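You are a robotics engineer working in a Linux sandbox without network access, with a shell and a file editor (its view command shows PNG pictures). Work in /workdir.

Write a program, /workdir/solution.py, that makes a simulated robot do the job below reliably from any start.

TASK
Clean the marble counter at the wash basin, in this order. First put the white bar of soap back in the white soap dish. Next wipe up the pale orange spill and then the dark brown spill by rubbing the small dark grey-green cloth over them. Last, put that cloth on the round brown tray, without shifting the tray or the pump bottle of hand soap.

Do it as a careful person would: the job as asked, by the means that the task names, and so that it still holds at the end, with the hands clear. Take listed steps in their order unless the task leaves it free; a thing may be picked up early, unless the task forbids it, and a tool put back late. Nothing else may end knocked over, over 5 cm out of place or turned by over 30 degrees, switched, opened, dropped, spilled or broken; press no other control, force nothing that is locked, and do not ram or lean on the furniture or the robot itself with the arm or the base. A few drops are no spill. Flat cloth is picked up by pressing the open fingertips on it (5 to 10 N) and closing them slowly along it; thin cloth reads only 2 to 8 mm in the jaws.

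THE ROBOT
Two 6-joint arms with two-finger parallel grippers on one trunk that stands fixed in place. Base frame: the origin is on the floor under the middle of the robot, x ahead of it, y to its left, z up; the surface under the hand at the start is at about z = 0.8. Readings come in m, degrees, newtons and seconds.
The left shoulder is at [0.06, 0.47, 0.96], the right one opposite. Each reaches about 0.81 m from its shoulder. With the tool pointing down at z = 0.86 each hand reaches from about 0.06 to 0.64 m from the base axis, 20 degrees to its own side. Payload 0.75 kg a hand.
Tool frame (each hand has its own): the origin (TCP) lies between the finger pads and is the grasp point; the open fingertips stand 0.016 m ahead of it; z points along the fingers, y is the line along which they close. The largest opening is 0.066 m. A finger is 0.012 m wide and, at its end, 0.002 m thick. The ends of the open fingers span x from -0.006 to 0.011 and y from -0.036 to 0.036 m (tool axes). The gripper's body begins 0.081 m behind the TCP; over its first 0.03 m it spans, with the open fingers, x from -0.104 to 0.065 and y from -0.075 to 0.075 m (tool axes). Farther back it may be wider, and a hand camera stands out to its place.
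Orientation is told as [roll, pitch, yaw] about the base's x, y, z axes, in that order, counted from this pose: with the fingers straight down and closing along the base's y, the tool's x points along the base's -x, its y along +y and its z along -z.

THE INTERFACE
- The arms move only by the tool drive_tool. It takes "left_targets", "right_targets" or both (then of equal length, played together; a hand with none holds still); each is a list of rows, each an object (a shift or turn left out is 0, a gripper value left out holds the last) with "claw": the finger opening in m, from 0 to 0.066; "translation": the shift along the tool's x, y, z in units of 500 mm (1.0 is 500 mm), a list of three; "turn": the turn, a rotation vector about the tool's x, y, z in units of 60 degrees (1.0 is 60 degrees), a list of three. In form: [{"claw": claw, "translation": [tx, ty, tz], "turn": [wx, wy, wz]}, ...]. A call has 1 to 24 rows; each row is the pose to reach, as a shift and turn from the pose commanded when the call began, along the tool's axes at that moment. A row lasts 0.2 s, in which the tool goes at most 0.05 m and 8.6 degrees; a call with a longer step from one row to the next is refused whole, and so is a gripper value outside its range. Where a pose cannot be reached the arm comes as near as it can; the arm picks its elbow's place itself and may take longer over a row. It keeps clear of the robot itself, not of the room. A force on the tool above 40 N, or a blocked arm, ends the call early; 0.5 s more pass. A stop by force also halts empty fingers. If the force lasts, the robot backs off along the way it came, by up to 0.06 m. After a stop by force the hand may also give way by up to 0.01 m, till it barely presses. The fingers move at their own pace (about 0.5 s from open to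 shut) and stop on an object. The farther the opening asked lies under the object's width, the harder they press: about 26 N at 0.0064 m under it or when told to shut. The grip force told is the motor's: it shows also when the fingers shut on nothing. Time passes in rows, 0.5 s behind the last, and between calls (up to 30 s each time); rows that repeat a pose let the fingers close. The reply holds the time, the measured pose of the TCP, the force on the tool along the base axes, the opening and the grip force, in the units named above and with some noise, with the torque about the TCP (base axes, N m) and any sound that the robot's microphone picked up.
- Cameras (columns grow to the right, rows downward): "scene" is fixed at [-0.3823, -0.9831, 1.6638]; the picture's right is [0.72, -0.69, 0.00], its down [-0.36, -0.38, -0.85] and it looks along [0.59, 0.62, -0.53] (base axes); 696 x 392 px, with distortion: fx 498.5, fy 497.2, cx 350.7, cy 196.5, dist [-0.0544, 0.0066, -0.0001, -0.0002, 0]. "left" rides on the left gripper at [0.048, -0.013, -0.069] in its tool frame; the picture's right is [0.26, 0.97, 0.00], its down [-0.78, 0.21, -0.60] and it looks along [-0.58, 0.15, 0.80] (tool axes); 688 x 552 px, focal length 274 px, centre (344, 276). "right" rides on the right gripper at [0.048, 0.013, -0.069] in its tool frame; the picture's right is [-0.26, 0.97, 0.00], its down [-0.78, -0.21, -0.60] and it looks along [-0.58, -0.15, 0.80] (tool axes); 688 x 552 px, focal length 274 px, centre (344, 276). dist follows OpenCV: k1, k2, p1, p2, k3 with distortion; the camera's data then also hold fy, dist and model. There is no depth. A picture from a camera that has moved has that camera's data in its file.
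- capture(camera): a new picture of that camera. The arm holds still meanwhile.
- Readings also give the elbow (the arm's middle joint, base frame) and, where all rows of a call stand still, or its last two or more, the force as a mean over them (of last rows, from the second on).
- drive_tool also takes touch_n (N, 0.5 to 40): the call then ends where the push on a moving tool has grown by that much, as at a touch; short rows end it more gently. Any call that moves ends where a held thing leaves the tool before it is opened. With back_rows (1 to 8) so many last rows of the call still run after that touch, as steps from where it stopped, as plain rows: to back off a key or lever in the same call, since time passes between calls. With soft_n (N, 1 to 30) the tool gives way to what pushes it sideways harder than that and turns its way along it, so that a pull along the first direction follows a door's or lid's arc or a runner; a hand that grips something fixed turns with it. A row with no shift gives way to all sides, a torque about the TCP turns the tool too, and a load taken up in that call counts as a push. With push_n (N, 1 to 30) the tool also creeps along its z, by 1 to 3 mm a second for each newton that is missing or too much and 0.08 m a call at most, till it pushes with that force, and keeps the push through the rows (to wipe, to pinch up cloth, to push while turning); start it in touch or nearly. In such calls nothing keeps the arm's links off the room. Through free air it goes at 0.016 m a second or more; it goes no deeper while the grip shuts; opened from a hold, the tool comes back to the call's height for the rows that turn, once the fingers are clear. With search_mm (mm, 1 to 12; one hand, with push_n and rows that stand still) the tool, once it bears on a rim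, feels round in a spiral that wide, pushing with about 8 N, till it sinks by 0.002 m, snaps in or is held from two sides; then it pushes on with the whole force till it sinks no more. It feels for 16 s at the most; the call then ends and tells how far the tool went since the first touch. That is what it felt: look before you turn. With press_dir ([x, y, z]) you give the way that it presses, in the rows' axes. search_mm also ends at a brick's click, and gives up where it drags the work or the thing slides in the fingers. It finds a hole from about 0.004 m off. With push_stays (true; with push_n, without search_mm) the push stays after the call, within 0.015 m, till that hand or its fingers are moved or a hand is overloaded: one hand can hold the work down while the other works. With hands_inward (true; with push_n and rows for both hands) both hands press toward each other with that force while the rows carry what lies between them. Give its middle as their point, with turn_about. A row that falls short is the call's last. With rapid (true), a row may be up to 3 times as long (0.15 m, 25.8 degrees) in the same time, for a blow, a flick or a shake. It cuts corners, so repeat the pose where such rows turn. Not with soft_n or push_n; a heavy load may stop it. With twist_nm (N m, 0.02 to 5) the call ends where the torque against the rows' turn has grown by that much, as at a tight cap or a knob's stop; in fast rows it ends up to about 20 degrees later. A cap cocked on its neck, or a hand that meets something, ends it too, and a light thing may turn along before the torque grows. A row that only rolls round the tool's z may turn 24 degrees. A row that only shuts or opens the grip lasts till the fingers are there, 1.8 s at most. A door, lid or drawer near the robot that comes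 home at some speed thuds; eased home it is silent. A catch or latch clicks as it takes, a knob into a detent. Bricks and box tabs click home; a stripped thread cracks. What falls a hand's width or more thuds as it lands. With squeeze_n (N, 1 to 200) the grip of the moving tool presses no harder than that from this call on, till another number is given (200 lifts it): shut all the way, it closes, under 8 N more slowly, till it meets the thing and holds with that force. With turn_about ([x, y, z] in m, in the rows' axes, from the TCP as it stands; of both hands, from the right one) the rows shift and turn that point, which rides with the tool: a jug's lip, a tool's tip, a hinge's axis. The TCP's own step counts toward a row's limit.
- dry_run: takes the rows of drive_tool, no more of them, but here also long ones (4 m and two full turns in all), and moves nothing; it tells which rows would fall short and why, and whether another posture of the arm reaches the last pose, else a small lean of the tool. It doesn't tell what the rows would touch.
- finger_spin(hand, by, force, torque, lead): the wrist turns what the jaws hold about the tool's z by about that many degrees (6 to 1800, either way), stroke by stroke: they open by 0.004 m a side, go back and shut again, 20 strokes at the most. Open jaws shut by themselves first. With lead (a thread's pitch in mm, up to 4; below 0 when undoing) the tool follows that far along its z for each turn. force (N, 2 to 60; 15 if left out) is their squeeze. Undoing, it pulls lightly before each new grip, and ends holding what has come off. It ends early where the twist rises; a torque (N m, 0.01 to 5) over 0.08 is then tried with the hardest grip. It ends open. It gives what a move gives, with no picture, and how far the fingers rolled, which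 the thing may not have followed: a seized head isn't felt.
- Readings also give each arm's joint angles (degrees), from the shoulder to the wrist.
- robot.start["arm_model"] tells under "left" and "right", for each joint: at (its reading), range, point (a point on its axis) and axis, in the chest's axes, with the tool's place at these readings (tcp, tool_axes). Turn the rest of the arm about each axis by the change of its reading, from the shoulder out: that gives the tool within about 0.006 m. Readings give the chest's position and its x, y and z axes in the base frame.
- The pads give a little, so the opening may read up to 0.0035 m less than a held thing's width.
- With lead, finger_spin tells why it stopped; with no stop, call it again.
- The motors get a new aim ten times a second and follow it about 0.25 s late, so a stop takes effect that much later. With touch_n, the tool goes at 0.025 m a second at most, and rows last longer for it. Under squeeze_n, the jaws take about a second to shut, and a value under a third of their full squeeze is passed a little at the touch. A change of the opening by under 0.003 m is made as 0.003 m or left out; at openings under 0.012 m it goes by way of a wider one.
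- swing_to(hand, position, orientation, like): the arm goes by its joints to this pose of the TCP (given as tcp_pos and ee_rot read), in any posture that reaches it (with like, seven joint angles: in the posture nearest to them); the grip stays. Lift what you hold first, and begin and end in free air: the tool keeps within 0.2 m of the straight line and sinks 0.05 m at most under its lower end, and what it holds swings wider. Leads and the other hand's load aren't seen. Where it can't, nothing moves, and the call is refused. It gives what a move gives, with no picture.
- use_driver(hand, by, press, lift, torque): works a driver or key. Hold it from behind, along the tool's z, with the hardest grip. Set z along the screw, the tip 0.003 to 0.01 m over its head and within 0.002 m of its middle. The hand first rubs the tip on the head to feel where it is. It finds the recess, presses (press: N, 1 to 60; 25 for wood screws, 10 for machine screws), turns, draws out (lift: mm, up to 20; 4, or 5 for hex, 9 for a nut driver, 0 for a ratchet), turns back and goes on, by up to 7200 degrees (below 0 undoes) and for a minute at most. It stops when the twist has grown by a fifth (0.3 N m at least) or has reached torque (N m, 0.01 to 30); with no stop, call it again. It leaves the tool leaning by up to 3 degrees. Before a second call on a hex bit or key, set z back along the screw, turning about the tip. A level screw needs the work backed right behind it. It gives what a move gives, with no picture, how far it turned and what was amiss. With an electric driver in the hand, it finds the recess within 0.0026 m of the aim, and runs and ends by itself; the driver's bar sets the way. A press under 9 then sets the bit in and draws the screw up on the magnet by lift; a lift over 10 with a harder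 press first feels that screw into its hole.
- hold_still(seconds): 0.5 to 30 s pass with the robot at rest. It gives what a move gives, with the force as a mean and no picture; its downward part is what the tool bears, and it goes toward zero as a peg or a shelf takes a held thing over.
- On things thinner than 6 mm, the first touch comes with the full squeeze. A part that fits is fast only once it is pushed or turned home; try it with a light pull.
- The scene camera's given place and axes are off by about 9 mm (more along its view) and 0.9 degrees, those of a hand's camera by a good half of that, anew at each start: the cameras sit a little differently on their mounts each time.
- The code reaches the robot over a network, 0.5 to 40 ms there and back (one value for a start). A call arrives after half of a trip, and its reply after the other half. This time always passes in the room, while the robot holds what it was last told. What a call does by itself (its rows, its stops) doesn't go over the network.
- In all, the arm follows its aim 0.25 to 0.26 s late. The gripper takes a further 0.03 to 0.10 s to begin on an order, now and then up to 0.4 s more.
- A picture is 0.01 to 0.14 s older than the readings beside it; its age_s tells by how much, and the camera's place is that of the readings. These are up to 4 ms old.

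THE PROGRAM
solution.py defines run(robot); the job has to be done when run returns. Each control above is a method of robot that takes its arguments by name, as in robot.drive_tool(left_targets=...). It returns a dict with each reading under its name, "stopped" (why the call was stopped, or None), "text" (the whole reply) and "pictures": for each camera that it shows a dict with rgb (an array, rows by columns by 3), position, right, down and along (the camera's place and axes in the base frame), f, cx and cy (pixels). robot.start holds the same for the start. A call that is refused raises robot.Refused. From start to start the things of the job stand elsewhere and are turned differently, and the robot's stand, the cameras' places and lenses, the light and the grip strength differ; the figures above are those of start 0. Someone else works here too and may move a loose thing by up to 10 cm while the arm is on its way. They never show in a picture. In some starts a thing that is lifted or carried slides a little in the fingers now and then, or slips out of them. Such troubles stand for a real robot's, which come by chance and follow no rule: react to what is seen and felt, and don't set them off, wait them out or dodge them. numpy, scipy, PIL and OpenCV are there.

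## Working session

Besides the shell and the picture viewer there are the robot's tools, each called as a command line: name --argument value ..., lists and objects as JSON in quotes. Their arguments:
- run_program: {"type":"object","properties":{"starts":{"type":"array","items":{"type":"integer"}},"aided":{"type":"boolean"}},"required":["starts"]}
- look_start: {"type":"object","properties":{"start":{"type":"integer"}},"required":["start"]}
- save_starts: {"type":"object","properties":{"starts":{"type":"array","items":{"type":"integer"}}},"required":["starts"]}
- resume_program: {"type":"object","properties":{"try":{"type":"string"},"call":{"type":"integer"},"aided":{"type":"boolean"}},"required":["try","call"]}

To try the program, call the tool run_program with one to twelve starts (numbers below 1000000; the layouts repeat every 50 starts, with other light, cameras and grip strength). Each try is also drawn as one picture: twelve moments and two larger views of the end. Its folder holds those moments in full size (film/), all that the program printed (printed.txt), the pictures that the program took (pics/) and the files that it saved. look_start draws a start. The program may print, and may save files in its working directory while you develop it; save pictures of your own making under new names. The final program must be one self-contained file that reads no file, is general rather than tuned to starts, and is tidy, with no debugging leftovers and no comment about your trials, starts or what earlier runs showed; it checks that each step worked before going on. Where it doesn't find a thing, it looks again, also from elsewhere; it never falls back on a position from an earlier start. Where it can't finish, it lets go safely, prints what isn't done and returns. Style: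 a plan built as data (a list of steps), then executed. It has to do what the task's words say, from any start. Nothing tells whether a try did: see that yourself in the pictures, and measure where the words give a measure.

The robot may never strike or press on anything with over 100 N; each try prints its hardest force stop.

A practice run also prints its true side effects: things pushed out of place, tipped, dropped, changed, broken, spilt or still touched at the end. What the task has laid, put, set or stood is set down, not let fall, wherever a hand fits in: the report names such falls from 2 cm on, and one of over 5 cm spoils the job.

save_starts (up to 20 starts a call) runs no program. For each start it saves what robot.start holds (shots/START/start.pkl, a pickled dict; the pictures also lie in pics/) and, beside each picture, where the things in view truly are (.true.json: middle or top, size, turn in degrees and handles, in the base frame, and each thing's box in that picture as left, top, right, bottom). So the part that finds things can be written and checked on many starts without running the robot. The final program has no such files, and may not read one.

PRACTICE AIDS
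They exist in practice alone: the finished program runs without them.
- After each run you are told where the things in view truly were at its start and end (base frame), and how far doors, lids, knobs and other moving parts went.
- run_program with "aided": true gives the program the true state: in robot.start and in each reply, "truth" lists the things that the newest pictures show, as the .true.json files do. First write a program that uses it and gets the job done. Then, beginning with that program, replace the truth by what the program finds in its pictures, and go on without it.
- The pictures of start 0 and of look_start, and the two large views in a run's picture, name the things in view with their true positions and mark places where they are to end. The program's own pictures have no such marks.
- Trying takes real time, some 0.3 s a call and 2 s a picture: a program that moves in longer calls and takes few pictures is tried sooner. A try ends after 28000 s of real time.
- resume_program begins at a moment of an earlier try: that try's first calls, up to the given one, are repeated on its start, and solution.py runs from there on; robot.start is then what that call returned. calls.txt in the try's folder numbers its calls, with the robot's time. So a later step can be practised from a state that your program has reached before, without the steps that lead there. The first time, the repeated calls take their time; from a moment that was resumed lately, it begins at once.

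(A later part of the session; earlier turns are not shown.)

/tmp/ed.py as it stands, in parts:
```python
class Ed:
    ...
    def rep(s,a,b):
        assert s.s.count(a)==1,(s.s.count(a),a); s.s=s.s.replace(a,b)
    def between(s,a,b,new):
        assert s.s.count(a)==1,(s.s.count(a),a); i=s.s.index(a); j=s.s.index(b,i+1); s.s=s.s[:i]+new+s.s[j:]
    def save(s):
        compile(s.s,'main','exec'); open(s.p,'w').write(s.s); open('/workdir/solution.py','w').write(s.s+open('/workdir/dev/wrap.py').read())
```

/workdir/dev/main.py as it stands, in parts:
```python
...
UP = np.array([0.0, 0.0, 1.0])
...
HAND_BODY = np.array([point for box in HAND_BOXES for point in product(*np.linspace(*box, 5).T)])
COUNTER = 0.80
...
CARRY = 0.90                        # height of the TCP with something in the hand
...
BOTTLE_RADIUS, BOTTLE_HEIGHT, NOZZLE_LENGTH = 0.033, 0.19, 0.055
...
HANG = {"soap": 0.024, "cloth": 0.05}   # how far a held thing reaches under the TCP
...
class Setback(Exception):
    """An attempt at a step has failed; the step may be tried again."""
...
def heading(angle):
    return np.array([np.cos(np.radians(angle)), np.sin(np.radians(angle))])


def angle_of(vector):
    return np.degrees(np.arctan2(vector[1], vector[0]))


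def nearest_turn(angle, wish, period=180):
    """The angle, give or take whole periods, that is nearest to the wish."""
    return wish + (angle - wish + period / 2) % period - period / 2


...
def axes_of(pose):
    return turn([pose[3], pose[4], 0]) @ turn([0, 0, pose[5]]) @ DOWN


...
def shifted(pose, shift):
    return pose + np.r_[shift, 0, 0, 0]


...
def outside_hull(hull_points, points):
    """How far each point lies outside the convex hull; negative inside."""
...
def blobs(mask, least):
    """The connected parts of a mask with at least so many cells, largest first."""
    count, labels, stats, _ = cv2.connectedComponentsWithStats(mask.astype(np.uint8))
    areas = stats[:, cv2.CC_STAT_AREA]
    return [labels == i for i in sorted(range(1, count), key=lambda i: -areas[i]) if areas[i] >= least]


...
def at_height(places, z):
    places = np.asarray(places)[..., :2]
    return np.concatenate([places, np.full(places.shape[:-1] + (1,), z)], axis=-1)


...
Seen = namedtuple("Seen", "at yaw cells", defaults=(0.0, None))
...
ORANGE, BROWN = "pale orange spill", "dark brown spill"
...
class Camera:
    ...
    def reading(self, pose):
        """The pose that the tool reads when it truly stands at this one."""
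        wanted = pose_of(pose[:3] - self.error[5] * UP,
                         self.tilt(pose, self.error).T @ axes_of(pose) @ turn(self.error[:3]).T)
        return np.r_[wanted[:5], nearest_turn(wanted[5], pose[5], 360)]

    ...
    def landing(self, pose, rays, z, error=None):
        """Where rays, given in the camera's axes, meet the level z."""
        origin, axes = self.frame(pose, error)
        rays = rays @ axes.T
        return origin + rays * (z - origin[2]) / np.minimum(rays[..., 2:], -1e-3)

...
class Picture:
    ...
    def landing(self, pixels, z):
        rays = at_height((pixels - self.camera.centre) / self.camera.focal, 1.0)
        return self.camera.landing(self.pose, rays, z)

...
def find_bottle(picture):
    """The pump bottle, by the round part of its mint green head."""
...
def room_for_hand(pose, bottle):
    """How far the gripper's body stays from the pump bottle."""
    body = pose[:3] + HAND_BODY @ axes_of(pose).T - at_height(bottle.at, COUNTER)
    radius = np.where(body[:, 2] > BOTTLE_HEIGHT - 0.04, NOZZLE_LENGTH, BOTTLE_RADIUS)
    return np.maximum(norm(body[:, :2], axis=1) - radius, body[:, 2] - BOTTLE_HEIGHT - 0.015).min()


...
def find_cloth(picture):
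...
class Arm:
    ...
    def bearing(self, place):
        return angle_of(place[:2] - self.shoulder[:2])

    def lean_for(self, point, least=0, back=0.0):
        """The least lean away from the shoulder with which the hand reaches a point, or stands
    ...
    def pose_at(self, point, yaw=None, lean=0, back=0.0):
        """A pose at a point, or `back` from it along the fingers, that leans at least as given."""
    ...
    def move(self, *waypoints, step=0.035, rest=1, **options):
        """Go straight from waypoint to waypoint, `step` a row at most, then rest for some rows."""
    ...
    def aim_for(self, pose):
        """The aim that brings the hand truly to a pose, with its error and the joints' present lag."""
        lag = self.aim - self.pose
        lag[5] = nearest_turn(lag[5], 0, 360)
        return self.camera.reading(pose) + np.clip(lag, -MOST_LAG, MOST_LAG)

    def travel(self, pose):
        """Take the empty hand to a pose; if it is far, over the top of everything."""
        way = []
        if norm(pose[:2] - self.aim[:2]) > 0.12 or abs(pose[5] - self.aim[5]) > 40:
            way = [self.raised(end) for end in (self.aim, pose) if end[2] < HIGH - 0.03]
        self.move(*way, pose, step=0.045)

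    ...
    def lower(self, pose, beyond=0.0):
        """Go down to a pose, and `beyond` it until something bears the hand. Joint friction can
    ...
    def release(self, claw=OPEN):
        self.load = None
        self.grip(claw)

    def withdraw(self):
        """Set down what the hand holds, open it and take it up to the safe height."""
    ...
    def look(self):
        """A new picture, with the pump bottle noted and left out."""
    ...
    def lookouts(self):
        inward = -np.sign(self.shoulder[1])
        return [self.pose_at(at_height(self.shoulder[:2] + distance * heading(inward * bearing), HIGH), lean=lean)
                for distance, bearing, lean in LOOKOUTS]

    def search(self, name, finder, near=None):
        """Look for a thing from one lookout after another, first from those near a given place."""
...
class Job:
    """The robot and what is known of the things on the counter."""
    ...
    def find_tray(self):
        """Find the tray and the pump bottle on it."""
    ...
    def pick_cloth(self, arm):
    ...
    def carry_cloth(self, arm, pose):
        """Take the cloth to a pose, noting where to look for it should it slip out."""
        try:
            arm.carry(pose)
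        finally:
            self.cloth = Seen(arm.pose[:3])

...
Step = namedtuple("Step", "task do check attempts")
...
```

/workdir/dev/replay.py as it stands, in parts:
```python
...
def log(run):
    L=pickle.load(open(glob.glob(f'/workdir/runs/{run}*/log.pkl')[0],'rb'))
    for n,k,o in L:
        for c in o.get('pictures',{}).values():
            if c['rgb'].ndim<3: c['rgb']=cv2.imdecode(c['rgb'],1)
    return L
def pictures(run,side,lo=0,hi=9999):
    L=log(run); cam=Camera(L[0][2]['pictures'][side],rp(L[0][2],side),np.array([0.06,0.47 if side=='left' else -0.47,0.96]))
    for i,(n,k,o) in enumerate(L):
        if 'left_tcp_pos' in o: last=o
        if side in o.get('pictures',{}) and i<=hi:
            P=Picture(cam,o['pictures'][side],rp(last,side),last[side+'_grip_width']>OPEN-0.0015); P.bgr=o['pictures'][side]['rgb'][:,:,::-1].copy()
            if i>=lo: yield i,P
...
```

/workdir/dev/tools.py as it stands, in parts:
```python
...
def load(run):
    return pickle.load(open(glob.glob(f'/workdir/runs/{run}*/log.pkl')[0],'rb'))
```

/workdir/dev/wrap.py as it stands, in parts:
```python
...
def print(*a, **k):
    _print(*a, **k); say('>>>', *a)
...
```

View /workdir/runs/007_start0/pics/010_right.png

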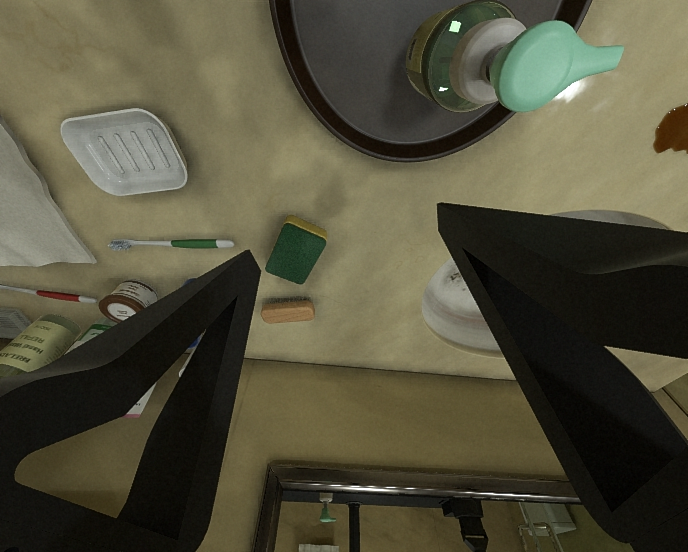

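View /workdir/runs/007_start0/pics/082_right.png

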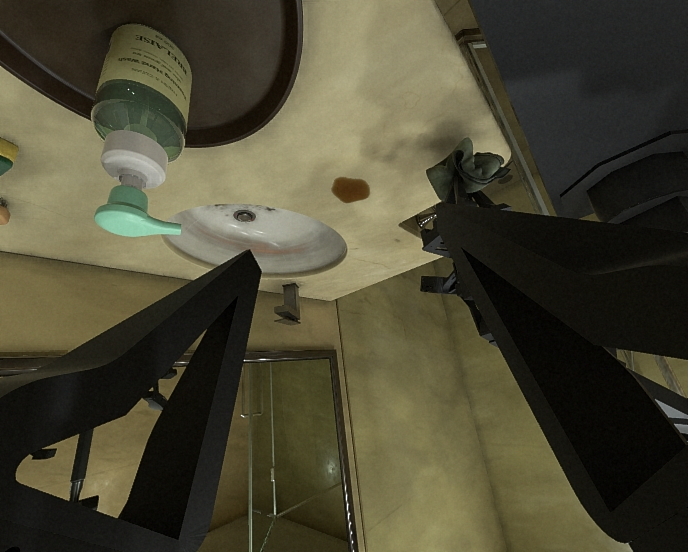

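```bash
cd /workdir/dev; cat ed.py wrap.py; cat > /tmp/e.py <<'E'
from ed import Ed
e=Ed()
e.rep('BOTTLE_RADIUS, BOTTLE_HEIGHT, NOZZLE_LENGTH = 0.033, 0.19, 0.055\nTRAY_FLOOR_RADIUS = 0.12\n',
      'BOTTLE_RADIUS, BOTTLE_HEIGHT, PUMP_HEIGHT = 0.033, 0.19, 0.04\nOFF_MIDDLE = 0.068                  # how far from the tray\'s middle the cloth is laid\n')
e.rep('"cloth": 0.05}   #','"cloth": 0.04}   #')
e.rep('''    """The pump bottle, by the round part of its mint green head."""
    for head in blobs(picture.mint, 100):
        depth = ndimage.distance_transform_edt(head)
        at = picture.landing(np.argwhere(depth > 0.8 * depth.max()).mean(0)[::-1], COUNTER + BOTTLE_HEIGHT)
''','''    """The pump bottle, by the round part of its mint green head; its cells are head and nozzle."""
    z = COUNTER + BOTTLE_HEIGHT
    for head in blobs(picture.mint, 100):
        depth = ndimage.distance_transform_edt(head)
        at = picture.landing(np.argwhere(depth > 0.8 * depth.max()).mean(0)[::-1], z)
''')
e.rep('''            return Seen(at)
    return None


def bottle_hull''','''            return Seen(at, cells=picture.landing(np.argwhere(depth == 1)[:, ::-1], z)[:, :2])
    return None


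def bottle_hull''')
e.between('def room_for_hand','def held_soap','''def room_for_hand(pose, bottle):
    """How far the gripper's body stays from the pump bottle."""
    body = pose[:3] + HAND_BODY @ axes_of(pose).T
    places, over_top = body[:, :2], body[:, 2] - COUNTER - BOTTLE_HEIGHT
    beside = np.where(over_top > -PUMP_HEIGHT, outside_hull(bottle.cells, places) - 0.005,
                      norm(places - bottle.at[:2], axis=1) - BOTTLE_RADIUS)
    return np.maximum(beside, over_top - 0.015).min()


''')
e.between('    # The tray\n','    def cloth_is_on_tray','''    # The tray

    def lay_cloth(self, arm, pose):
        self.carry_cloth(arm, arm.camera.reading(np.r_[pose[:2], CARRY, pose[3:]]))
        arm.move(arm.aim_for(shifted(pose, 0.025 * UP)), step=0.015, rest=0)
        arm.lower(pose)
        arm.release()
        arm.move(shifted(arm.aim, 0.03 * UP - 0.08 * axes_of(arm.aim)[:, 2]), step=0.02, rest=0)
        arm.withdraw()
        arm.travel(arm.lookouts()[0])

    def pass_cloth(self):
        """The left hand doesn't safely reach past the pump bottle, so it leaves the cloth on the
        wiped counter for the right one."""
        arm = self.left
        if not arm.load:
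            self.pick_cloth(arm)
        self.lay_cloth(arm, arm.pose_at(self.spills[ORANGE].at + HANG["cloth"] * UP))

    def cloth_is_passed(self):
        self.cloth = find_cloth(self.right.look()) or self.right.search("cloth", find_cloth, self.cloth)
        return self.right.lean_for(self.cloth.at) < 45

    def place_on_tray(self):
        """The pose in which the right hand lays the cloth across the tray from the bottle, and
        the pose from which it goes there."""
        arm = self.right
        away = np.r_[heading(angle_of(self.tray.at - self.bottle.at)), 0]
        point = at_height(self.tray.at + OFF_MIDDLE * away, COUNTER + TRAY_FLOOR + HANG["cloth"])
        poses = [arm.pose_at(point, arm.bearing(point) + roll, 22) for roll in range(-135, 136, 15)]
        pose = max(poses, key=lambda pose: room_for_hand(pose, self.bottle) - abs(pose[5] - arm.aim[5]) / 15000)
        if room_for_hand(pose, self.bottle) < 0.02:
            raise Setback("there is no room for the hand beside the pump bottle")
        return pose, np.r_[(point + 0.06 * away)[:2], CARRY, pose[3:]]

    def put_cloth_on_tray(self):
        arm = self.right
        if not arm.load:
            arm.withdraw()
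            self.find_tray()
            self.pick_cloth(arm)
        pose, approach = self.place_on_tray()
        self.carry_cloth(arm, approach)
        self.lay_cloth(arm, pose)

''')
e.rep('DISH_FLOOR = 0.010\n','DISH_FLOOR, TRAY_FLOOR = 0.010, 0.004\n')
e.rep('''    Step("put the cloth on the tray"''','''    Step("pass the cloth to the right hand", Job.pass_cloth, Job.cloth_is_passed, 4),
    Step("put the cloth on the tray"''')
e.save()
E
./py /tmp/e.py
cat > /tmp/a.py <<'E'
from replay import *
L=log('007')
class R: start=L[0][2]
job=Job(R)
p=[p for n,p in pictures('007','right',0,10)][-1]
b=find_bottle(p); print(b.at,len(b.cells),(b.cells-b.at[:2]).min(0),(b.cells-b.at[:2]).max(0))
for sh in ((0,0),(.05,0),(0,-.05),(0,.05),(.05,.05),(.05,-.05),(-.05,0),(-.05,-.05)):
    job.tray=Seen(np.array([.38+sh[0],-.22+sh[1],.824])); at=job.tray.at+[.04,.025,.166]
    job.bottle=Seen(at,cells=b.cells-b.at[:2]+at[:2])
    arm=job.right
    arm.aim=arm.pose_at(np.array([.316+sh[0],.055+sh[1],.9]),lean=25)
    p,a=job.place_on_tray()
    way=np.linspace(arm.aim,a,12)
    print(sh,(p[:2]-job.tray.at[:2]).round(3),norm(p[3:5]).round(),p[5].round(),(p[5]-arm.bearing(p)).round(),room_for_hand(p,job.bottle).round(3),room_for_hand(p+[0,0,.056,0,0,0],job.bottle).round(3),[int(1000*room_for_hand(w,job.bottle)) for w in way])
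E
./py /tmp/a.py
```

```text
class Ed:
    def __init__(s,p='/workdir/dev/main.py'): s.p=p; s.s=open(p).read()
    def rep(s,a,b):
        assert s.s.count(a)==1,(s.s.count(a),a); s.s=s.s.replace(a,b)
    def between(s,a,b,new):
        assert s.s.count(a)==1,(s.s.count(a),a); i=s.s.index(a); j=s.s.index(b,i+1); s.s=s.s[:i]+new+s.s[j:]
    def save(s):
        compile(s.s,'main','exec'); open(s.p,'w').write(s.s); open('/workdir/solution.py','w').write(s.s+open('/workdir/dev/wrap.py').read())


import pickle as _pickle, time as _time, os as _os, glob as _glob
_OUT = open('out.txt', 'w')
def say(*a): _print(*a, file=_OUT, flush=True)
np.set_printoptions(precision=4, suppress=True, linewidth=220)
class _Proxy:
    def __init__(s, r):
        s._r = r; s.start = r.start; s.Refused = r.Refused; s.old = []
        if 'RESUME' in globals():
            s.old = _pickle.load(open(_glob.glob(f'/workdir/runs/{RESUME[0]}*/log.pkl')[0], 'rb'))[:RESUME[1] + 1]
            for n, k, o in s.old:
                for c in o.get('pictures', {}).values(): c['rgb'] = cv2.imdecode(c['rgb'], 1)
            s.start = s.old[0][2]
        s.log = [('start', {}, s.start)]
    def __getattr__(s, name):
        def f(**kw):
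            n = len(s.log)
            if n < len(s.old):
                assert s.old[n][0] == name, (n, name, s.old[n][0]); o = s.old[n][2]
            else:
                try: o = getattr(s._r, name)(**kw)
                except s.Refused as e: say('  REFUSED', name, e); raise
            s.log.append((name, kw, o))
            if name == 'capture': say(f'  #{n} capture', kw['camera'])
            elif 'left_tcp_pos' in o:
                h = kw.get('hand') or ('left' if 'left_targets' in kw else 'right')
                opt = {k: v for k, v in kw.items() if k.endswith('_n')}
                extra = [l for l in o['text'].split('\n') if 'sound' in l or 'short' in l or 'heard' in l]
                say(f'  #{n} t{o["time"]}', name[:5], h[0], len(kw.get(h + '_targets', [])), opt or '', o[h + '_tcp_pos'], o[h + '_ee_rot'], 'F', o[h + '_contact_force'], 'w', o[h + '_grip_width'], o['stopped'] or '', *extra)
            return o
        return f
def _trace(name):
    g = globals()[name]
    def f(picture, *a, **k):
        t = _time.process_time(); r = g(picture, *a, **k)
        x = (list(a) + list(k.values()) + [0])[0]; tag = x.name if hasattr(x, 'name') else (x if isinstance(x, str) else '')
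        if isinstance(r, Seen): say('     ', name, tag, r.at, round(float(r.yaw), 1), '' if r.cells is None else len(r.cells), 'err', np.r_[picture.camera.error[:5], picture.camera.error[5] * 1e3].round(1), 'mount', ((picture.camera.place - picture.camera.given_place) * 1e3).round(1), 'cpu %.1f' % (_time.process_time() - t))
        elif isinstance(r, tuple): say('     ', name, *[np.round(x, 4) if np.size(x) < 8 else np.shape(x) for x in r])
        elif r is not None or name not in ('find_bottle',): say('     ', name, tag, r if r is None or np.size(r) < 8 else np.shape(r))
        return r
    globals()[name] = f
for _n in ('find_solid', 'find_bottle', 'find_spill', 'find_cloth', 'held_soap', 'soap_on_dish', 'stains', 'cloth_share'):
    if _n in globals(): _trace(_n)
_print = print
def print(*a, **k):
    _print(*a, **k); say('>>>', *a)
_run = run
def run(robot):
    p = _Proxy(robot)
    try: _run(p)
    finally:
        for n, k, o in p.log:
            for c in o.get('pictures', {}).values(): c['rgb'] = cv2.imencode('.png', c['rgb'])[1]
        _pickle.dump(p.log, open('log.pkl', 'wb'))
[ 0.4124 -0.1874  0.99  ] 302 [-0.015 -0.019] [0.0209 0.0364]
(0, 0) [-0.058 -0.036] 22.0 69.0 30.0 0.036 0.036 [110, 92, 75, 63, 54, 47, 43, 46, 51, 63, 79, 85]
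(0.05, 0) [-0.058 -0.036] 22.0 -11.0 -45.0 0.039 0.039 [114, 99, 85, 66, 50, 53, 21, 9, 18, 27, 55, 94]
(0, -0.05) [-0.058 -0.036] 22.0 77.0 45.0 0.037 0.038 [112, 95, 77, 64, 55, 50, 46, 49, 52, 63, 77, 97]
(0, 0.05) [-0.058 -0.036] 22.0 75.0 30.0 0.039 0.039 [109, 90, 72, 61, 51, 43, 43, 45, 49, 62, 77, 94]
(0.05, 0.05) [-0.058 -0.036] 22.0 70.0 30.0 0.038 0.038 [110, 92, 75, 65, 55, 48, 44, 46, 52, 63, 78, 86]
(0.05, -0.05) [-0.058 -0.036] 22.0 73.0 45.0 0.04 0.04 [117, 100, 82, 70, 60, 50, 47, 49, 54, 63, 78, 94]
(-0.05, 0) [-0.058 -0.036] 22.0 75.0 30.0 0.039 0.039 [109, 88, 70, 58, 50, 41, 43, 45, 48, 61, 77, 94]
(-0.05, -0.05) [-0.058 -0.036] 22.0 68.0 30.0 0.034 0.034 [109, 90, 73, 62, 53, 47, 43, 45, 51, 63, 79, 83]
```

```bash
cd /workdir/dev; cat > /tmp/e.py <<'E'
from ed import Ed
e=Ed()
e.between('    def place_on_tray','    def put_cloth_on_tray','''    def place_on_tray(self):
        """The pose in which the right hand lays the cloth across the tray from the bottle, leaning
        away from it and turning its narrow side to it, and the pose from which it goes there."""
        toward = angle_of(self.bottle.at - self.tray.at)
        turned = np.r_[22 * heading(toward - 90), nearest_turn(toward + 90, self.right.aim[5])]
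        pose = np.r_[self.tray.at[:2] - OFF_MIDDLE * heading(toward), COUNTER + TRAY_FLOOR + HANG["cloth"], turned]
        if room_for_hand(pose, self.bottle) < 0.015:
            raise Setback("there is no room for the hand beside the pump bottle")
        return pose, np.r_[pose[:2] - 0.06 * heading(toward), CARRY, turned]

''')
e.save()
E
./py /tmp/e.py; ./py /tmp/a.py
```

```text
[ 0.4124 -0.1874  0.99  ] 302 [-0.015 -0.019] [0.0209 0.0364]
(0, 0) [-0.058 -0.036] 22.0 122.0 83.0 0.032 0.039 [110, 92, 76, 62, 50, 45, 45, 47, 56, 65, 80, 99]
(0.05, 0) [-0.058 -0.036] 22.0 122.0 88.0 0.032 0.039 [114, 96, 79, 63, 50, 47, 47, 49, 56, 65, 80, 99]
(0, -0.05) [-0.058 -0.036] 22.0 122.0 90.0 0.032 0.039 [112, 94, 77, 63, 50, 46, 46, 48, 56, 65, 80, 99]
(0, 0.05) [-0.058 -0.036] 22.0 122.0 77.0 0.032 0.039 [109, 91, 74, 60, 49, 44, 45, 47, 55, 65, 80, 99]
(0.05, 0.05) [-0.058 -0.036] 22.0 122.0 82.0 0.032 0.039 [110, 92, 75, 62, 49, 47, 47, 49, 56, 65, 80, 99]
(0.05, -0.05) [-0.058 -0.036] 22.0 122.0 94.0 0.032 0.039 [117, 98, 81, 66, 50, 48, 48, 50, 56, 65, 80, 99]
(-0.05, 0) [-0.058 -0.036] 22.0 122.0 77.0 0.032 0.039 [109, 89, 73, 58, 48, 43, 44, 46, 55, 65, 80, 99]
(-0.05, -0.05) [-0.058 -0.036] 22.0 122.0 84.0 0.032 0.039 [109, 90, 74, 59, 49, 44, 44, 47, 55, 65, 80, 99]
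```

```bash
cd /workdir; nproc; python3 - <<'E'
import json,glob
for s in range(20):
    f=sorted(glob.glob(f'shots/{s}/**/*scene*.true.json',recursive=True))
    d=json.load(open(f[0]))
    d=d if isinstance(d,list) else d.get('things',d)
    g={t['name']:t for t in d if 'centre' in t}
    print(s,[(k,g[k]['centre'][:2],g[k].get('yaw')) for k in g if k in('round tray','bar of soap','soap dish')])
E
cat dev/o.sh
```

```text
2
0 [('bar of soap', [0.355, -0.57], 46.0), ('round tray', [0.38, -0.22], -90.0), ('soap dish', [0.556, -0.529], -75.0)]
1 [('bar of soap', [0.319, -0.542], -55.0), ('round tray', [0.38, -0.22], -90.0)]
2 [('bar of soap', [0.257, -0.472], -113.0), ('round tray', [0.38, -0.22], -90.0), ('soap dish', [0.526, -0.501], -130.0)]
3 [('bar of soap', [0.376, -0.45], -153.0), ('round tray', [0.43, -0.22], -90.0), ('soap dish', [0.545, -0.524], 84.0)]
4 [('bar of soap', [0.428, -0.496], -159.0), ('round tray', [0.43, -0.22], -90.0)]
5 [('bar of soap', [0.337, -0.558], 30.0), ('round tray', [0.43, -0.22], -90.0), ('soap dish', [0.657, -0.472], -94.0)]
6 [('bar of soap', [0.33, -0.469], 108.0), ('round tray', [0.38, -0.22], -90.0), ('soap dish', [0.553, -0.482], 123.0)]
7 [('bar of soap', [0.416, -0.507], 94.0), ('round tray', [0.38, -0.27], -90.0), ('soap dish', [0.556, -0.608], -52.0)]
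8 [('bar of soap', [0.36, -0.5], -166.0), ('round tray', [0.38, -0.22], -90.0), ('soap dish', [0.539, -0.539], 42.0)]
9 [('bar of soap', [0.297, -0.562], 39.0), ('round tray', [0.38, -0.27], -90.0), ('soap dish', [0.511, -0.519], -142.0)]
10 [('bar of soap', [0.395, -0.386], -67.0), ('round tray', [0.38, -0.17], -90.0)]
11 [('bar of soap', [0.429, -0.371], 16.0), ('round tray', [0.43, -0.17], -90.0)]
12 [('bar of soap', [0.331, -0.479], 172.0), ('round tray', [0.38, -0.27], -90.0), ('soap dish', [0.513, -0.593], -169.0)]
13 [('bar of soap', [0.453, -0.418], -109.0), ('round tray', [0.38, -0.17], -90.0), ('soap dish', [0.59, -0.404], 91.0)]
14 [('bar of soap', [0.316, -0.479], 34.0), ('round tray', [0.38, -0.22], -90.0), ('soap dish', [0.535, -0.517], -71.0)]
15 [('bar of soap', [0.455, -0.517], 114.0), ('round tray', [0.43, -0.22], -90.0)]
16 [('bar of soap', [0.362, -0.584], -4.0), ('round tray', [0.38, -0.22], -90.0), ('soap dish', [0.55, -0.467], -173.0)]
17 [('bar of soap', [0.366, -0.488], 76.0), ('round tray', [0.38, -0.22], -90.0), ('soap dish', [0.55, -0.54], 108.0)]
18 [('bar of soap', [0.433, -0.497], -177.0), ('round tray', [0.38, -0.22], -90.0), ('soap dish', [0.599, -0.559], 77.0)]
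19 [('bar of soap', [0.409, -0.621], -129.0), ('round tray', [0.38, -0.27], -90.0), ('soap dish', [0.573, -0.532], -12.0)]
#!/bin/sh
# usage: o.sh RUN from to   -- compact log
awk -v a=$2 -v b=$3 '/^  #/{n=substr($1,2)+0} n>=a&&n<=b' /workdir/runs/$1*/out.txt | grep -v 'capture\|find_bottle' | sed -e 's/ mount.*//' -e 's/stopped in row.*changed by as much.*/TOUCH/' -e 's/  */ /g' -e 's/, / /g' -e "s/'//g" | cut -c1-190
```

run_program --starts '[0,3,7,11,13,19]'

```text
start 0: the program ran to its end; ended at 242 s after 156 calls; force stops 0; side effects: none; picture: runs/010_start0/film.png
truly, at the start (base frame, m): bar of soap middle [0.355, -0.57, 0.815], turned 46.0 degrees; soap dish top [0.556, -0.529, 0.81], turned -75.0 degrees; cleaning cloth middle [0.694, 0.461, 0.81], its own corners [[0.642, 0.517, 0.818], [0.648, 0.525, 0.822], [0.726, 0.52, 0.803], [0.723, 0.514, 0.801]], 18% lying open; round tray top [0.38, -0.22, 0.804], turned -90.0 degrees; soap pump middle [0.419, -0.193, 0.98], slid to -0.0 (shut 0.0, open 0.012); pump collar middle [0.42, -0.195, 0.883], turned -90.0 degrees; hand soap bottle middle [0.42, -0.195, 0.871], turned -90.0 degrees; round tray middle [0.38, -0.22, 0.812], turned -90.0 degrees; soap dish middle [0.556, -0.529, 0.812], turned -75.0 degrees; sponge middle [0.67, -0.33, 0.816]; top drawer unit drawer middle [0.382, -0.462, 0.657], slid to 0.0 (shut 0.0, open 0.333); toothbrush middle [0.69, -0.52, 0.808], turned -82.0 degrees; nail brush middle [0.8, -0.34, 0.817], turned -75.0 degrees; plastic cup middle [0.79, -0.5, 0.85], turned -90.0 degrees
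truly, at the end (base frame, m): bar of soap middle [0.553, -0.53, 0.824], turned 107.0 degrees; soap dish top [0.553, -0.529, 0.81], turned -75.0 degrees; cleaning cloth middle [0.347, -0.265, 0.82], its own corners [[0.301, -0.209, 0.811], [0.313, -0.201, 0.811], [0.38, -0.218, 0.805], [0.374, -0.222, 0.805]], 16% lying open; round tray top [0.38, -0.22, 0.804], turned -90.0 degrees; pump collar middle [0.42, -0.195, 0.883], turned -90.0 degrees; soap dish middle [0.553, -0.529, 0.812], turned -75.0 degrees; hand soap bottle middle [0.42, -0.195, 0.871], turned -90.0 degrees; round tray middle [0.38, -0.22, 0.812], turned -90.0 degrees; toothbrush middle [0.69, -0.52, 0.808], turned -82.0 degrees; sponge middle [0.67, -0.33, 0.816]; top drawer unit drawer middle [0.382, -0.462, 0.657], slid to 0.0 (shut 0.0, open 0.333); left towel ring middle [0.404, 0.444, 0.657], turned to 0.0 degrees (shut 0.0, open 90.0)
truly, parts that move: soap pump slides from 0 (shut) to 12 (open) mm: -0 at the start, -0 to -0 on the way, -0 at the end; top drawer unit drawer slides from 0 (shut) to 333 (open) mm: 0 at the start, 0 to 0 on the way, 0 at the end; left towel ring turns from 0 (shut) to 90 (open) degrees: 0 at the start, 0 to 0 on the way, 0 at the end; room lights switch turns from -5 (shut) to 5 (open) degrees: 5 at the start, 5 to 5 on the way, 5 at the end; tap temperature swivel turns from -40 (shut) to 40 (open) degrees: 14 at the start, 14 to 14 on the way, 14 at the end; tap lever turns from 0 (shut) to 25 (open) degrees: -0 at the start, -0 to -0 on the way, -0 at the end; pop-up waste slides from 0 (shut) to 11 (open) mm: -0 at the start, -0 to -0 on the way, -0 at the end
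put the soap in the soap dish: the soap dish isn't where it was seen
The job is done.

start 3: the program ran to its end; ended at 87 s after 74 calls; force stops 0; side effects: none; picture: runs/010_start3/film.png
truly, at the start (base frame, m): bar of soap middle [0.376, -0.45, 0.815], turned -153.0 degrees; soap dish top [0.545, -0.524, 0.81], turned 84.0 degrees; cleaning cloth middle [0.744, 0.461, 0.81], its own corners [[0.692, 0.517, 0.818], [0.698, 0.525, 0.822], [0.776, 0.52, 0.803], [0.773, 0.514, 0.801]], 18% lying open; round tray top [0.43, -0.22, 0.804], turned -90.0 degrees; soap pump middle [0.469, -0.193, 0.98], slid to -0.0 (shut 0.0, open 0.012); pump collar middle [0.47, -0.195, 0.883], turned -90.0 degrees; hand soap bottle middle [0.47, -0.195, 0.871], turned -90.0 degrees; round tray middle [0.43, -0.22, 0.812], turned -90.0 degrees; soap dish middle [0.545, -0.524, 0.812], turned 84.0 degrees; sponge middle [0.72, -0.33, 0.816]
truly, at the end (base frame, m): bar of soap middle [0.376, -0.45, 0.815], turned -153.0 degrees; soap dish top [0.545, -0.524, 0.81], turned 84.0 degrees; cleaning cloth middle [0.744, 0.461, 0.81], its own corners [[0.692, 0.517, 0.818], [0.698, 0.525, 0.822], [0.776, 0.52, 0.803], [0.773, 0.514, 0.801]], 18% lying open; round tray top [0.43, -0.22, 0.804], turned -90.0 degrees; soap pump middle [0.469, -0.193, 0.98], slid to -0.0 (shut 0.0, open 0.012); soap dish middle [0.545, -0.524, 0.812], turned 84.0 degrees; pump collar middle [0.47, -0.195, 0.883], turned -90.0 degrees; hand soap bottle middle [0.47, -0.195, 0.871], turned -90.0 degrees; round tray middle [0.43, -0.22, 0.812], turned -90.0 degrees; left towel ring middle [0.454, 0.444, 0.657], turned to 0.0 degrees (shut 0.0, open 90.0)
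truly, parts that move: soap pump slides from 0 (shut) to 12 (open) mm: -0 at the start, -0 to -0 on the way, -0 at the end; left towel ring turns from 0 (shut) to 90 (open) degrees: 0 at the start, 0 to 0 on the way, 0 at the end
put the soap in the soap dish: the soap dish isn't where it was seen
put the soap in the soap dish: the soap isn't where it was seen
put the soap in the soap dish: the soap isn't where it was seen
put the soap in the soap dish: the soap isn't where it was seen
put the soap in the soap dish: the soap isn't where it was seen
put the soap in the soap dish: the soap isn't where it was seen
Not done: put the soap in the soap dish; get the spills into the right camera's view; wipe up the pale orange spill; wipe up the dark brown spill; pass the cloth to the right hand; put the cloth on the tray

start 7: the program ran to its end; ended at 180 s after 122 calls; force stops 1, the hardest at 40 N; side effects: none; picture: runs/010_start7/film.png
truly, at the start (base frame, m): bar of soap middle [0.416, -0.507, 0.815], turned 94.0 degrees; soap dish top [0.556, -0.608, 0.81], turned -52.0 degrees; cleaning cloth middle [0.695, 0.411, 0.81], its own corners [[0.642, 0.466, 0.818], [0.648, 0.475, 0.822], [0.726, 0.469, 0.803], [0.723, 0.464, 0.801]], 18% lying open; round tray top [0.38, -0.27, 0.804], turned -90.0 degrees; soap pump middle [0.419, -0.243, 0.98], slid to -0.0 (shut 0.0, open 0.012); pump collar middle [0.42, -0.245, 0.883], turned -90.0 degrees; hand soap bottle middle [0.42, -0.245, 0.871], turned -90.0 degrees; round tray middle [0.38, -0.27, 0.812], turned -90.0 degrees; sponge middle [0.67, -0.38, 0.816]; soap dish middle [0.556, -0.608, 0.812], turned -52.0 degrees; toothbrush middle [0.69, -0.57, 0.808], turned -82.0 degrees
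truly, at the end (base frame, m): bar of soap middle [0.558, -0.604, 0.824], turned 129.0 degrees; soap dish top [0.556, -0.608, 0.81], turned -52.0 degrees; cleaning cloth middle [0.475, 0.062, 0.819], its own corners [[0.41, 0.06, 0.827], [0.407, 0.073, 0.825], [0.45, 0.098, 0.801], [0.44, 0.089, 0.803]], 13% lying open; round tray top [0.38, -0.27, 0.804], turned -90.0 degrees; soap pump middle [0.419, -0.243, 0.98], slid to -0.0 (shut 0.0, open 0.012); pump collar middle [0.42, -0.245, 0.883], turned -90.0 degrees; hand soap bottle middle [0.42, -0.245, 0.871], turned -90.0 degrees; round tray middle [0.38, -0.27, 0.812], turned -90.0 degrees; soap dish middle [0.556, -0.608, 0.812], turned -52.0 degrees; sponge middle [0.67, -0.38, 0.816]; left towel ring middle [0.404, 0.394, 0.657], turned to 0.0 degrees (shut 0.0, open 90.0); toothbrush middle [0.69, -0.57, 0.808], turned -82.0 degrees
truly, parts that move: soap pump slides from 0 (shut) to 12 (open) mm: -0 at the start, -0 to -0 on the way, -0 at the end; left towel ring turns from 0 (shut) to 90 (open) degrees: 0 at the start, 0 to 0 on the way, 0 at the end; second drawer unit drawer slides from 0 (shut) to 333 (open) mm: 0 at the start, 0 to 0 on the way, 0 at the end; tap temperature swivel turns from -40 (shut) to 40 (open) degrees: 14 at the start, 14 to 14 on the way, 14 at the end; tap lever turns from 0 (shut) to 25 (open) degrees: -0 at the start, -0 to -0 on the way, -0 at the end; pop-up waste slides from 0 (shut) to 11 (open) mm: -0 at the start, -0 to -0 on the way, -0 at the end
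wipe up the dark brown spill: it found no way there; nothing moved
wipe up the dark brown spill: it found no way there; nothing moved
wipe up the dark brown spill: it found no way there; nothing moved
draw the hands back: stopped in row 9 (left hand): the force on the tool passed its limit at 40 N (the readings are from after the stop); the commanded pose is now the measured one
Not done: wipe up the dark brown spill; pass the cloth to the right hand; put the cloth on the tray

start 11: the program ran to its end; ended at 68 s after 45 calls; force stops 0; side effects: none; picture: runs/010_start11/film.png
truly, at the start (base frame, m): bar of soap middle [0.429, -0.371, 0.815], turned 16.0 degrees; soap dish top [0.633, -0.465, 0.81], turned -126.0 degrees; cleaning cloth middle [0.745, 0.511, 0.81], its own corners [[0.692, 0.566, 0.818], [0.698, 0.575, 0.822], [0.776, 0.569, 0.803], [0.773, 0.564, 0.801]], 18% lying open; round tray top [0.43, -0.17, 0.804], turned -90.0 degrees; soap pump middle [0.469, -0.143, 0.98], slid to -0.0 (shut 0.0, open 0.012); pump collar middle [0.47, -0.145, 0.883], turned -90.0 degrees; hand soap bottle middle [0.47, -0.145, 0.871], turned -90.0 degrees; round tray middle [0.43, -0.17, 0.812], turned -90.0 degrees
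truly, at the end (base frame, m): bar of soap middle [0.429, -0.371, 0.815], turned 16.0 degrees; soap dish top [0.633, -0.465, 0.81], turned -126.0 degrees; cleaning cloth middle [0.745, 0.511, 0.81], its own corners [[0.692, 0.566, 0.818], [0.698, 0.575, 0.822], [0.776, 0.569, 0.803], [0.773, 0.564, 0.801]], 18% lying open; round tray top [0.43, -0.17, 0.804], turned -90.0 degrees; soap pump middle [0.469, -0.143, 0.98], slid to -0.0 (shut 0.0, open 0.012); pump collar middle [0.47, -0.145, 0.883], turned -90.0 degrees; soap dish middle [0.633, -0.465, 0.812], turned -126.0 degrees; hand soap bottle middle [0.47, -0.145, 0.871], turned -90.0 degrees; round tray middle [0.43, -0.17, 0.812], turned -90.0 degrees; left towel ring middle [0.454, 0.494, 0.657], turned to 0.0 degrees (shut 0.0, open 90.0); toothbrush middle [0.74, -0.47, 0.808], turned -82.0 degrees
truly, parts that move: soap pump slides from 0 (shut) to 12 (open) mm: -0 at the start, -0 to -0 on the way, -0 at the end; left towel ring turns from 0 (shut) to 90 (open) degrees: 0 at the start, 0 to 0 on the way, 0 at the end
put the soap in the soap dish: the soap dish isn't where it was seen
put the soap in the soap dish: the soap dish isn't where it was seen
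put the soap in the soap dish: the soap dish isn't where it was seen
put the soap in the soap dish: the soap dish isn't where it was seen
put the soap in the soap dish: the soap dish isn't where it was seen
put the soap in the soap dish: the soap dish isn't where it was seen
Not done: put the soap in the soap dish; get the spills into the right camera's view; wipe up the pale orange spill; wipe up the dark brown spill; pass the cloth to the right hand; put the cloth on the tray

start 13: the program ran to its end; ended at 281 s after 208 calls; force stops 0; side effects: none; picture: runs/010_start13/film.png
truly, at the start (base frame, m): bar of soap middle [0.453, -0.418, 0.815], turned -109.0 degrees; soap dish top [0.59, -0.404, 0.81], turned 91.0 degrees; cleaning cloth middle [0.694, 0.511, 0.81], its own corners [[0.642, 0.567, 0.818], [0.648, 0.575, 0.822], [0.726, 0.57, 0.803], [0.723, 0.564, 0.801]], 18% lying open; round tray top [0.38, -0.17, 0.804], turned -90.0 degrees; soap pump middle [0.419, -0.143, 0.98], slid to -0.0 (shut 0.0, open 0.012); pump collar middle [0.42, -0.145, 0.883], turned -90.0 degrees; hand soap bottle middle [0.42, -0.145, 0.871], turned -90.0 degrees; round tray middle [0.38, -0.17, 0.812], turned -90.0 degrees; soap dish middle [0.59, -0.404, 0.812], turned 91.0 degrees; sponge middle [0.67, -0.28, 0.816]
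truly, at the end (base frame, m): bar of soap middle [0.587, -0.402, 0.824], turned -90.0 degrees; soap dish top [0.59, -0.404, 0.81], turned 91.0 degrees; cleaning cloth middle [0.339, -0.223, 0.821], its own corners [[0.28, -0.185, 0.819], [0.287, -0.172, 0.821], [0.355, -0.171, 0.805], [0.354, -0.18, 0.805]], 16% lying open; round tray top [0.38, -0.17, 0.804], turned -90.0 degrees; soap pump middle [0.419, -0.143, 0.98], slid to -0.0 (shut 0.0, open 0.012); soap dish middle [0.59, -0.404, 0.812], turned 91.0 degrees; pump collar middle [0.42, -0.145, 0.883], turned -90.0 degrees; hand soap bottle middle [0.42, -0.145, 0.871], turned -90.0 degrees; round tray middle [0.38, -0.17, 0.812], turned -90.0 degrees; toothbrush middle [0.69, -0.47, 0.808], turned -82.0 degrees; left towel ring middle [0.404, 0.494, 0.657], turned to 0.0 degrees (shut 0.0, open 90.0); sponge middle [0.67, -0.28, 0.816]
truly, parts that move: soap pump slides from 0 (shut) to 12 (open) mm: -0 at the start, -0 to -0 on the way, -0 at the end; left towel ring turns from 0 (shut) to 90 (open) degrees: 0 at the start, 0 to 0 on the way, 0 at the end; tap lever turns from 0 (shut) to 25 (open) degrees: -0 at the start, -0 to -0 on the way, -0 at the end; tap temperature swivel turns from -40 (shut) to 40 (open) degrees: 14 at the start, 14 to 14 on the way, 14 at the end; pop-up waste slides from 0 (shut) to 11 (open) mm: -0 at the start, -0 to -0 on the way, -0 at the end
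put the cloth on the tray: the cloth wasn't found
put the cloth on the tray: the cloth wasn't found
put the cloth on the tray: the cloth wasn't found
put the cloth on the tray: the cloth isn't under the fingers
The job is done.

start 19: the program ran to its end; ended at 178 s after 121 calls; force stops 1, the hardest at 40 N; side effects: none; picture: runs/010_start19/film.png
truly, at the start (base frame, m): bar of soap middle [0.409, -0.621, 0.815], turned -129.0 degrees; soap dish top [0.573, -0.532, 0.81], turned -12.0 degrees; cleaning cloth middle [0.694, 0.411, 0.81], its own corners [[0.642, 0.467, 0.818], [0.648, 0.475, 0.822], [0.726, 0.47, 0.803], [0.723, 0.464, 0.801]], 18% lying open; round tray top [0.38, -0.27, 0.804], turned -90.0 degrees; soap pump middle [0.419, -0.243, 0.98], slid to -0.0 (shut 0.0, open 0.012); pump collar middle [0.42, -0.245, 0.883], turned -90.0 degrees; hand soap bottle middle [0.42, -0.245, 0.871], turned -90.0 degrees; round tray middle [0.38, -0.27, 0.812], turned -90.0 degrees; soap dish middle [0.573, -0.532, 0.812], turned -12.0 degrees; sponge middle [0.67, -0.38, 0.816]; toothbrush middle [0.69, -0.57, 0.808], turned -82.0 degrees
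truly, at the end (base frame, m): bar of soap middle [0.573, -0.53, 0.824], turned 168.0 degrees; soap dish top [0.573, -0.532, 0.81], turned -12.0 degrees; cleaning cloth middle [0.483, 0.057, 0.82], its own corners [[0.417, 0.049, 0.821], [0.414, 0.067, 0.82], [0.47, 0.099, 0.801], [0.465, 0.09, 0.801]], 13% lying open; round tray top [0.38, -0.27, 0.804], turned -90.0 degrees; soap pump middle [0.419, -0.243, 0.98], slid to -0.0 (shut 0.0, open 0.012); pump collar middle [0.42, -0.245, 0.883], turned -90.0 degrees; hand soap bottle middle [0.42, -0.245, 0.871], turned -90.0 degrees; round tray middle [0.38, -0.27, 0.812], turned -90.0 degrees; soap dish middle [0.573, -0.532, 0.812], turned -12.0 degrees; sponge middle [0.67, -0.38, 0.816]; toothbrush middle [0.69, -0.57, 0.808], turned -82.0 degrees; left towel ring middle [0.404, 0.394, 0.657], turned to 0.0 degrees (shut 0.0, open 90.0)
truly, parts that move: soap pump slides from 0 (shut) to 12 (open) mm: -0 at the start, -0 to -0 on the way, -0 at the end; left towel ring turns from 0 (shut) to 90 (open) degrees: 0 at the start, 0 to 0 on the way, 0 at the end; right towel ring turns from 0 (shut) to 90 (open) degrees: 0 at the start, 0 to 0 on the way, 0 at the end; tap lever turns from 0 (shut) to 25 (open) degrees: -0 at the start, -0 to -0 on the way, -0 at the end; tap temperature swivel turns from -40 (shut) to 40 (open) degrees: 14 at the start, 14 to 14 on the way, 14 at the end; pop-up waste slides from 0 (shut) to 11 (open) mm: -0 at the start, -0 to -0 on the way, -0 at the end
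wipe up the dark brown spill: it found no way there; nothing moved
wipe up the dark brown spill: it found no way there; nothing moved
wipe up the dark brown spill: it found no way there; nothing moved
draw the hands back: stopped in row 10 (left hand): the force on the tool passed its limit at 40 N (the readings are from after the stop); the commanded pose is now the measured one
Not done: wipe up the dark brown spill; pass the cloth to the right hand; put the cloth on the tray
```

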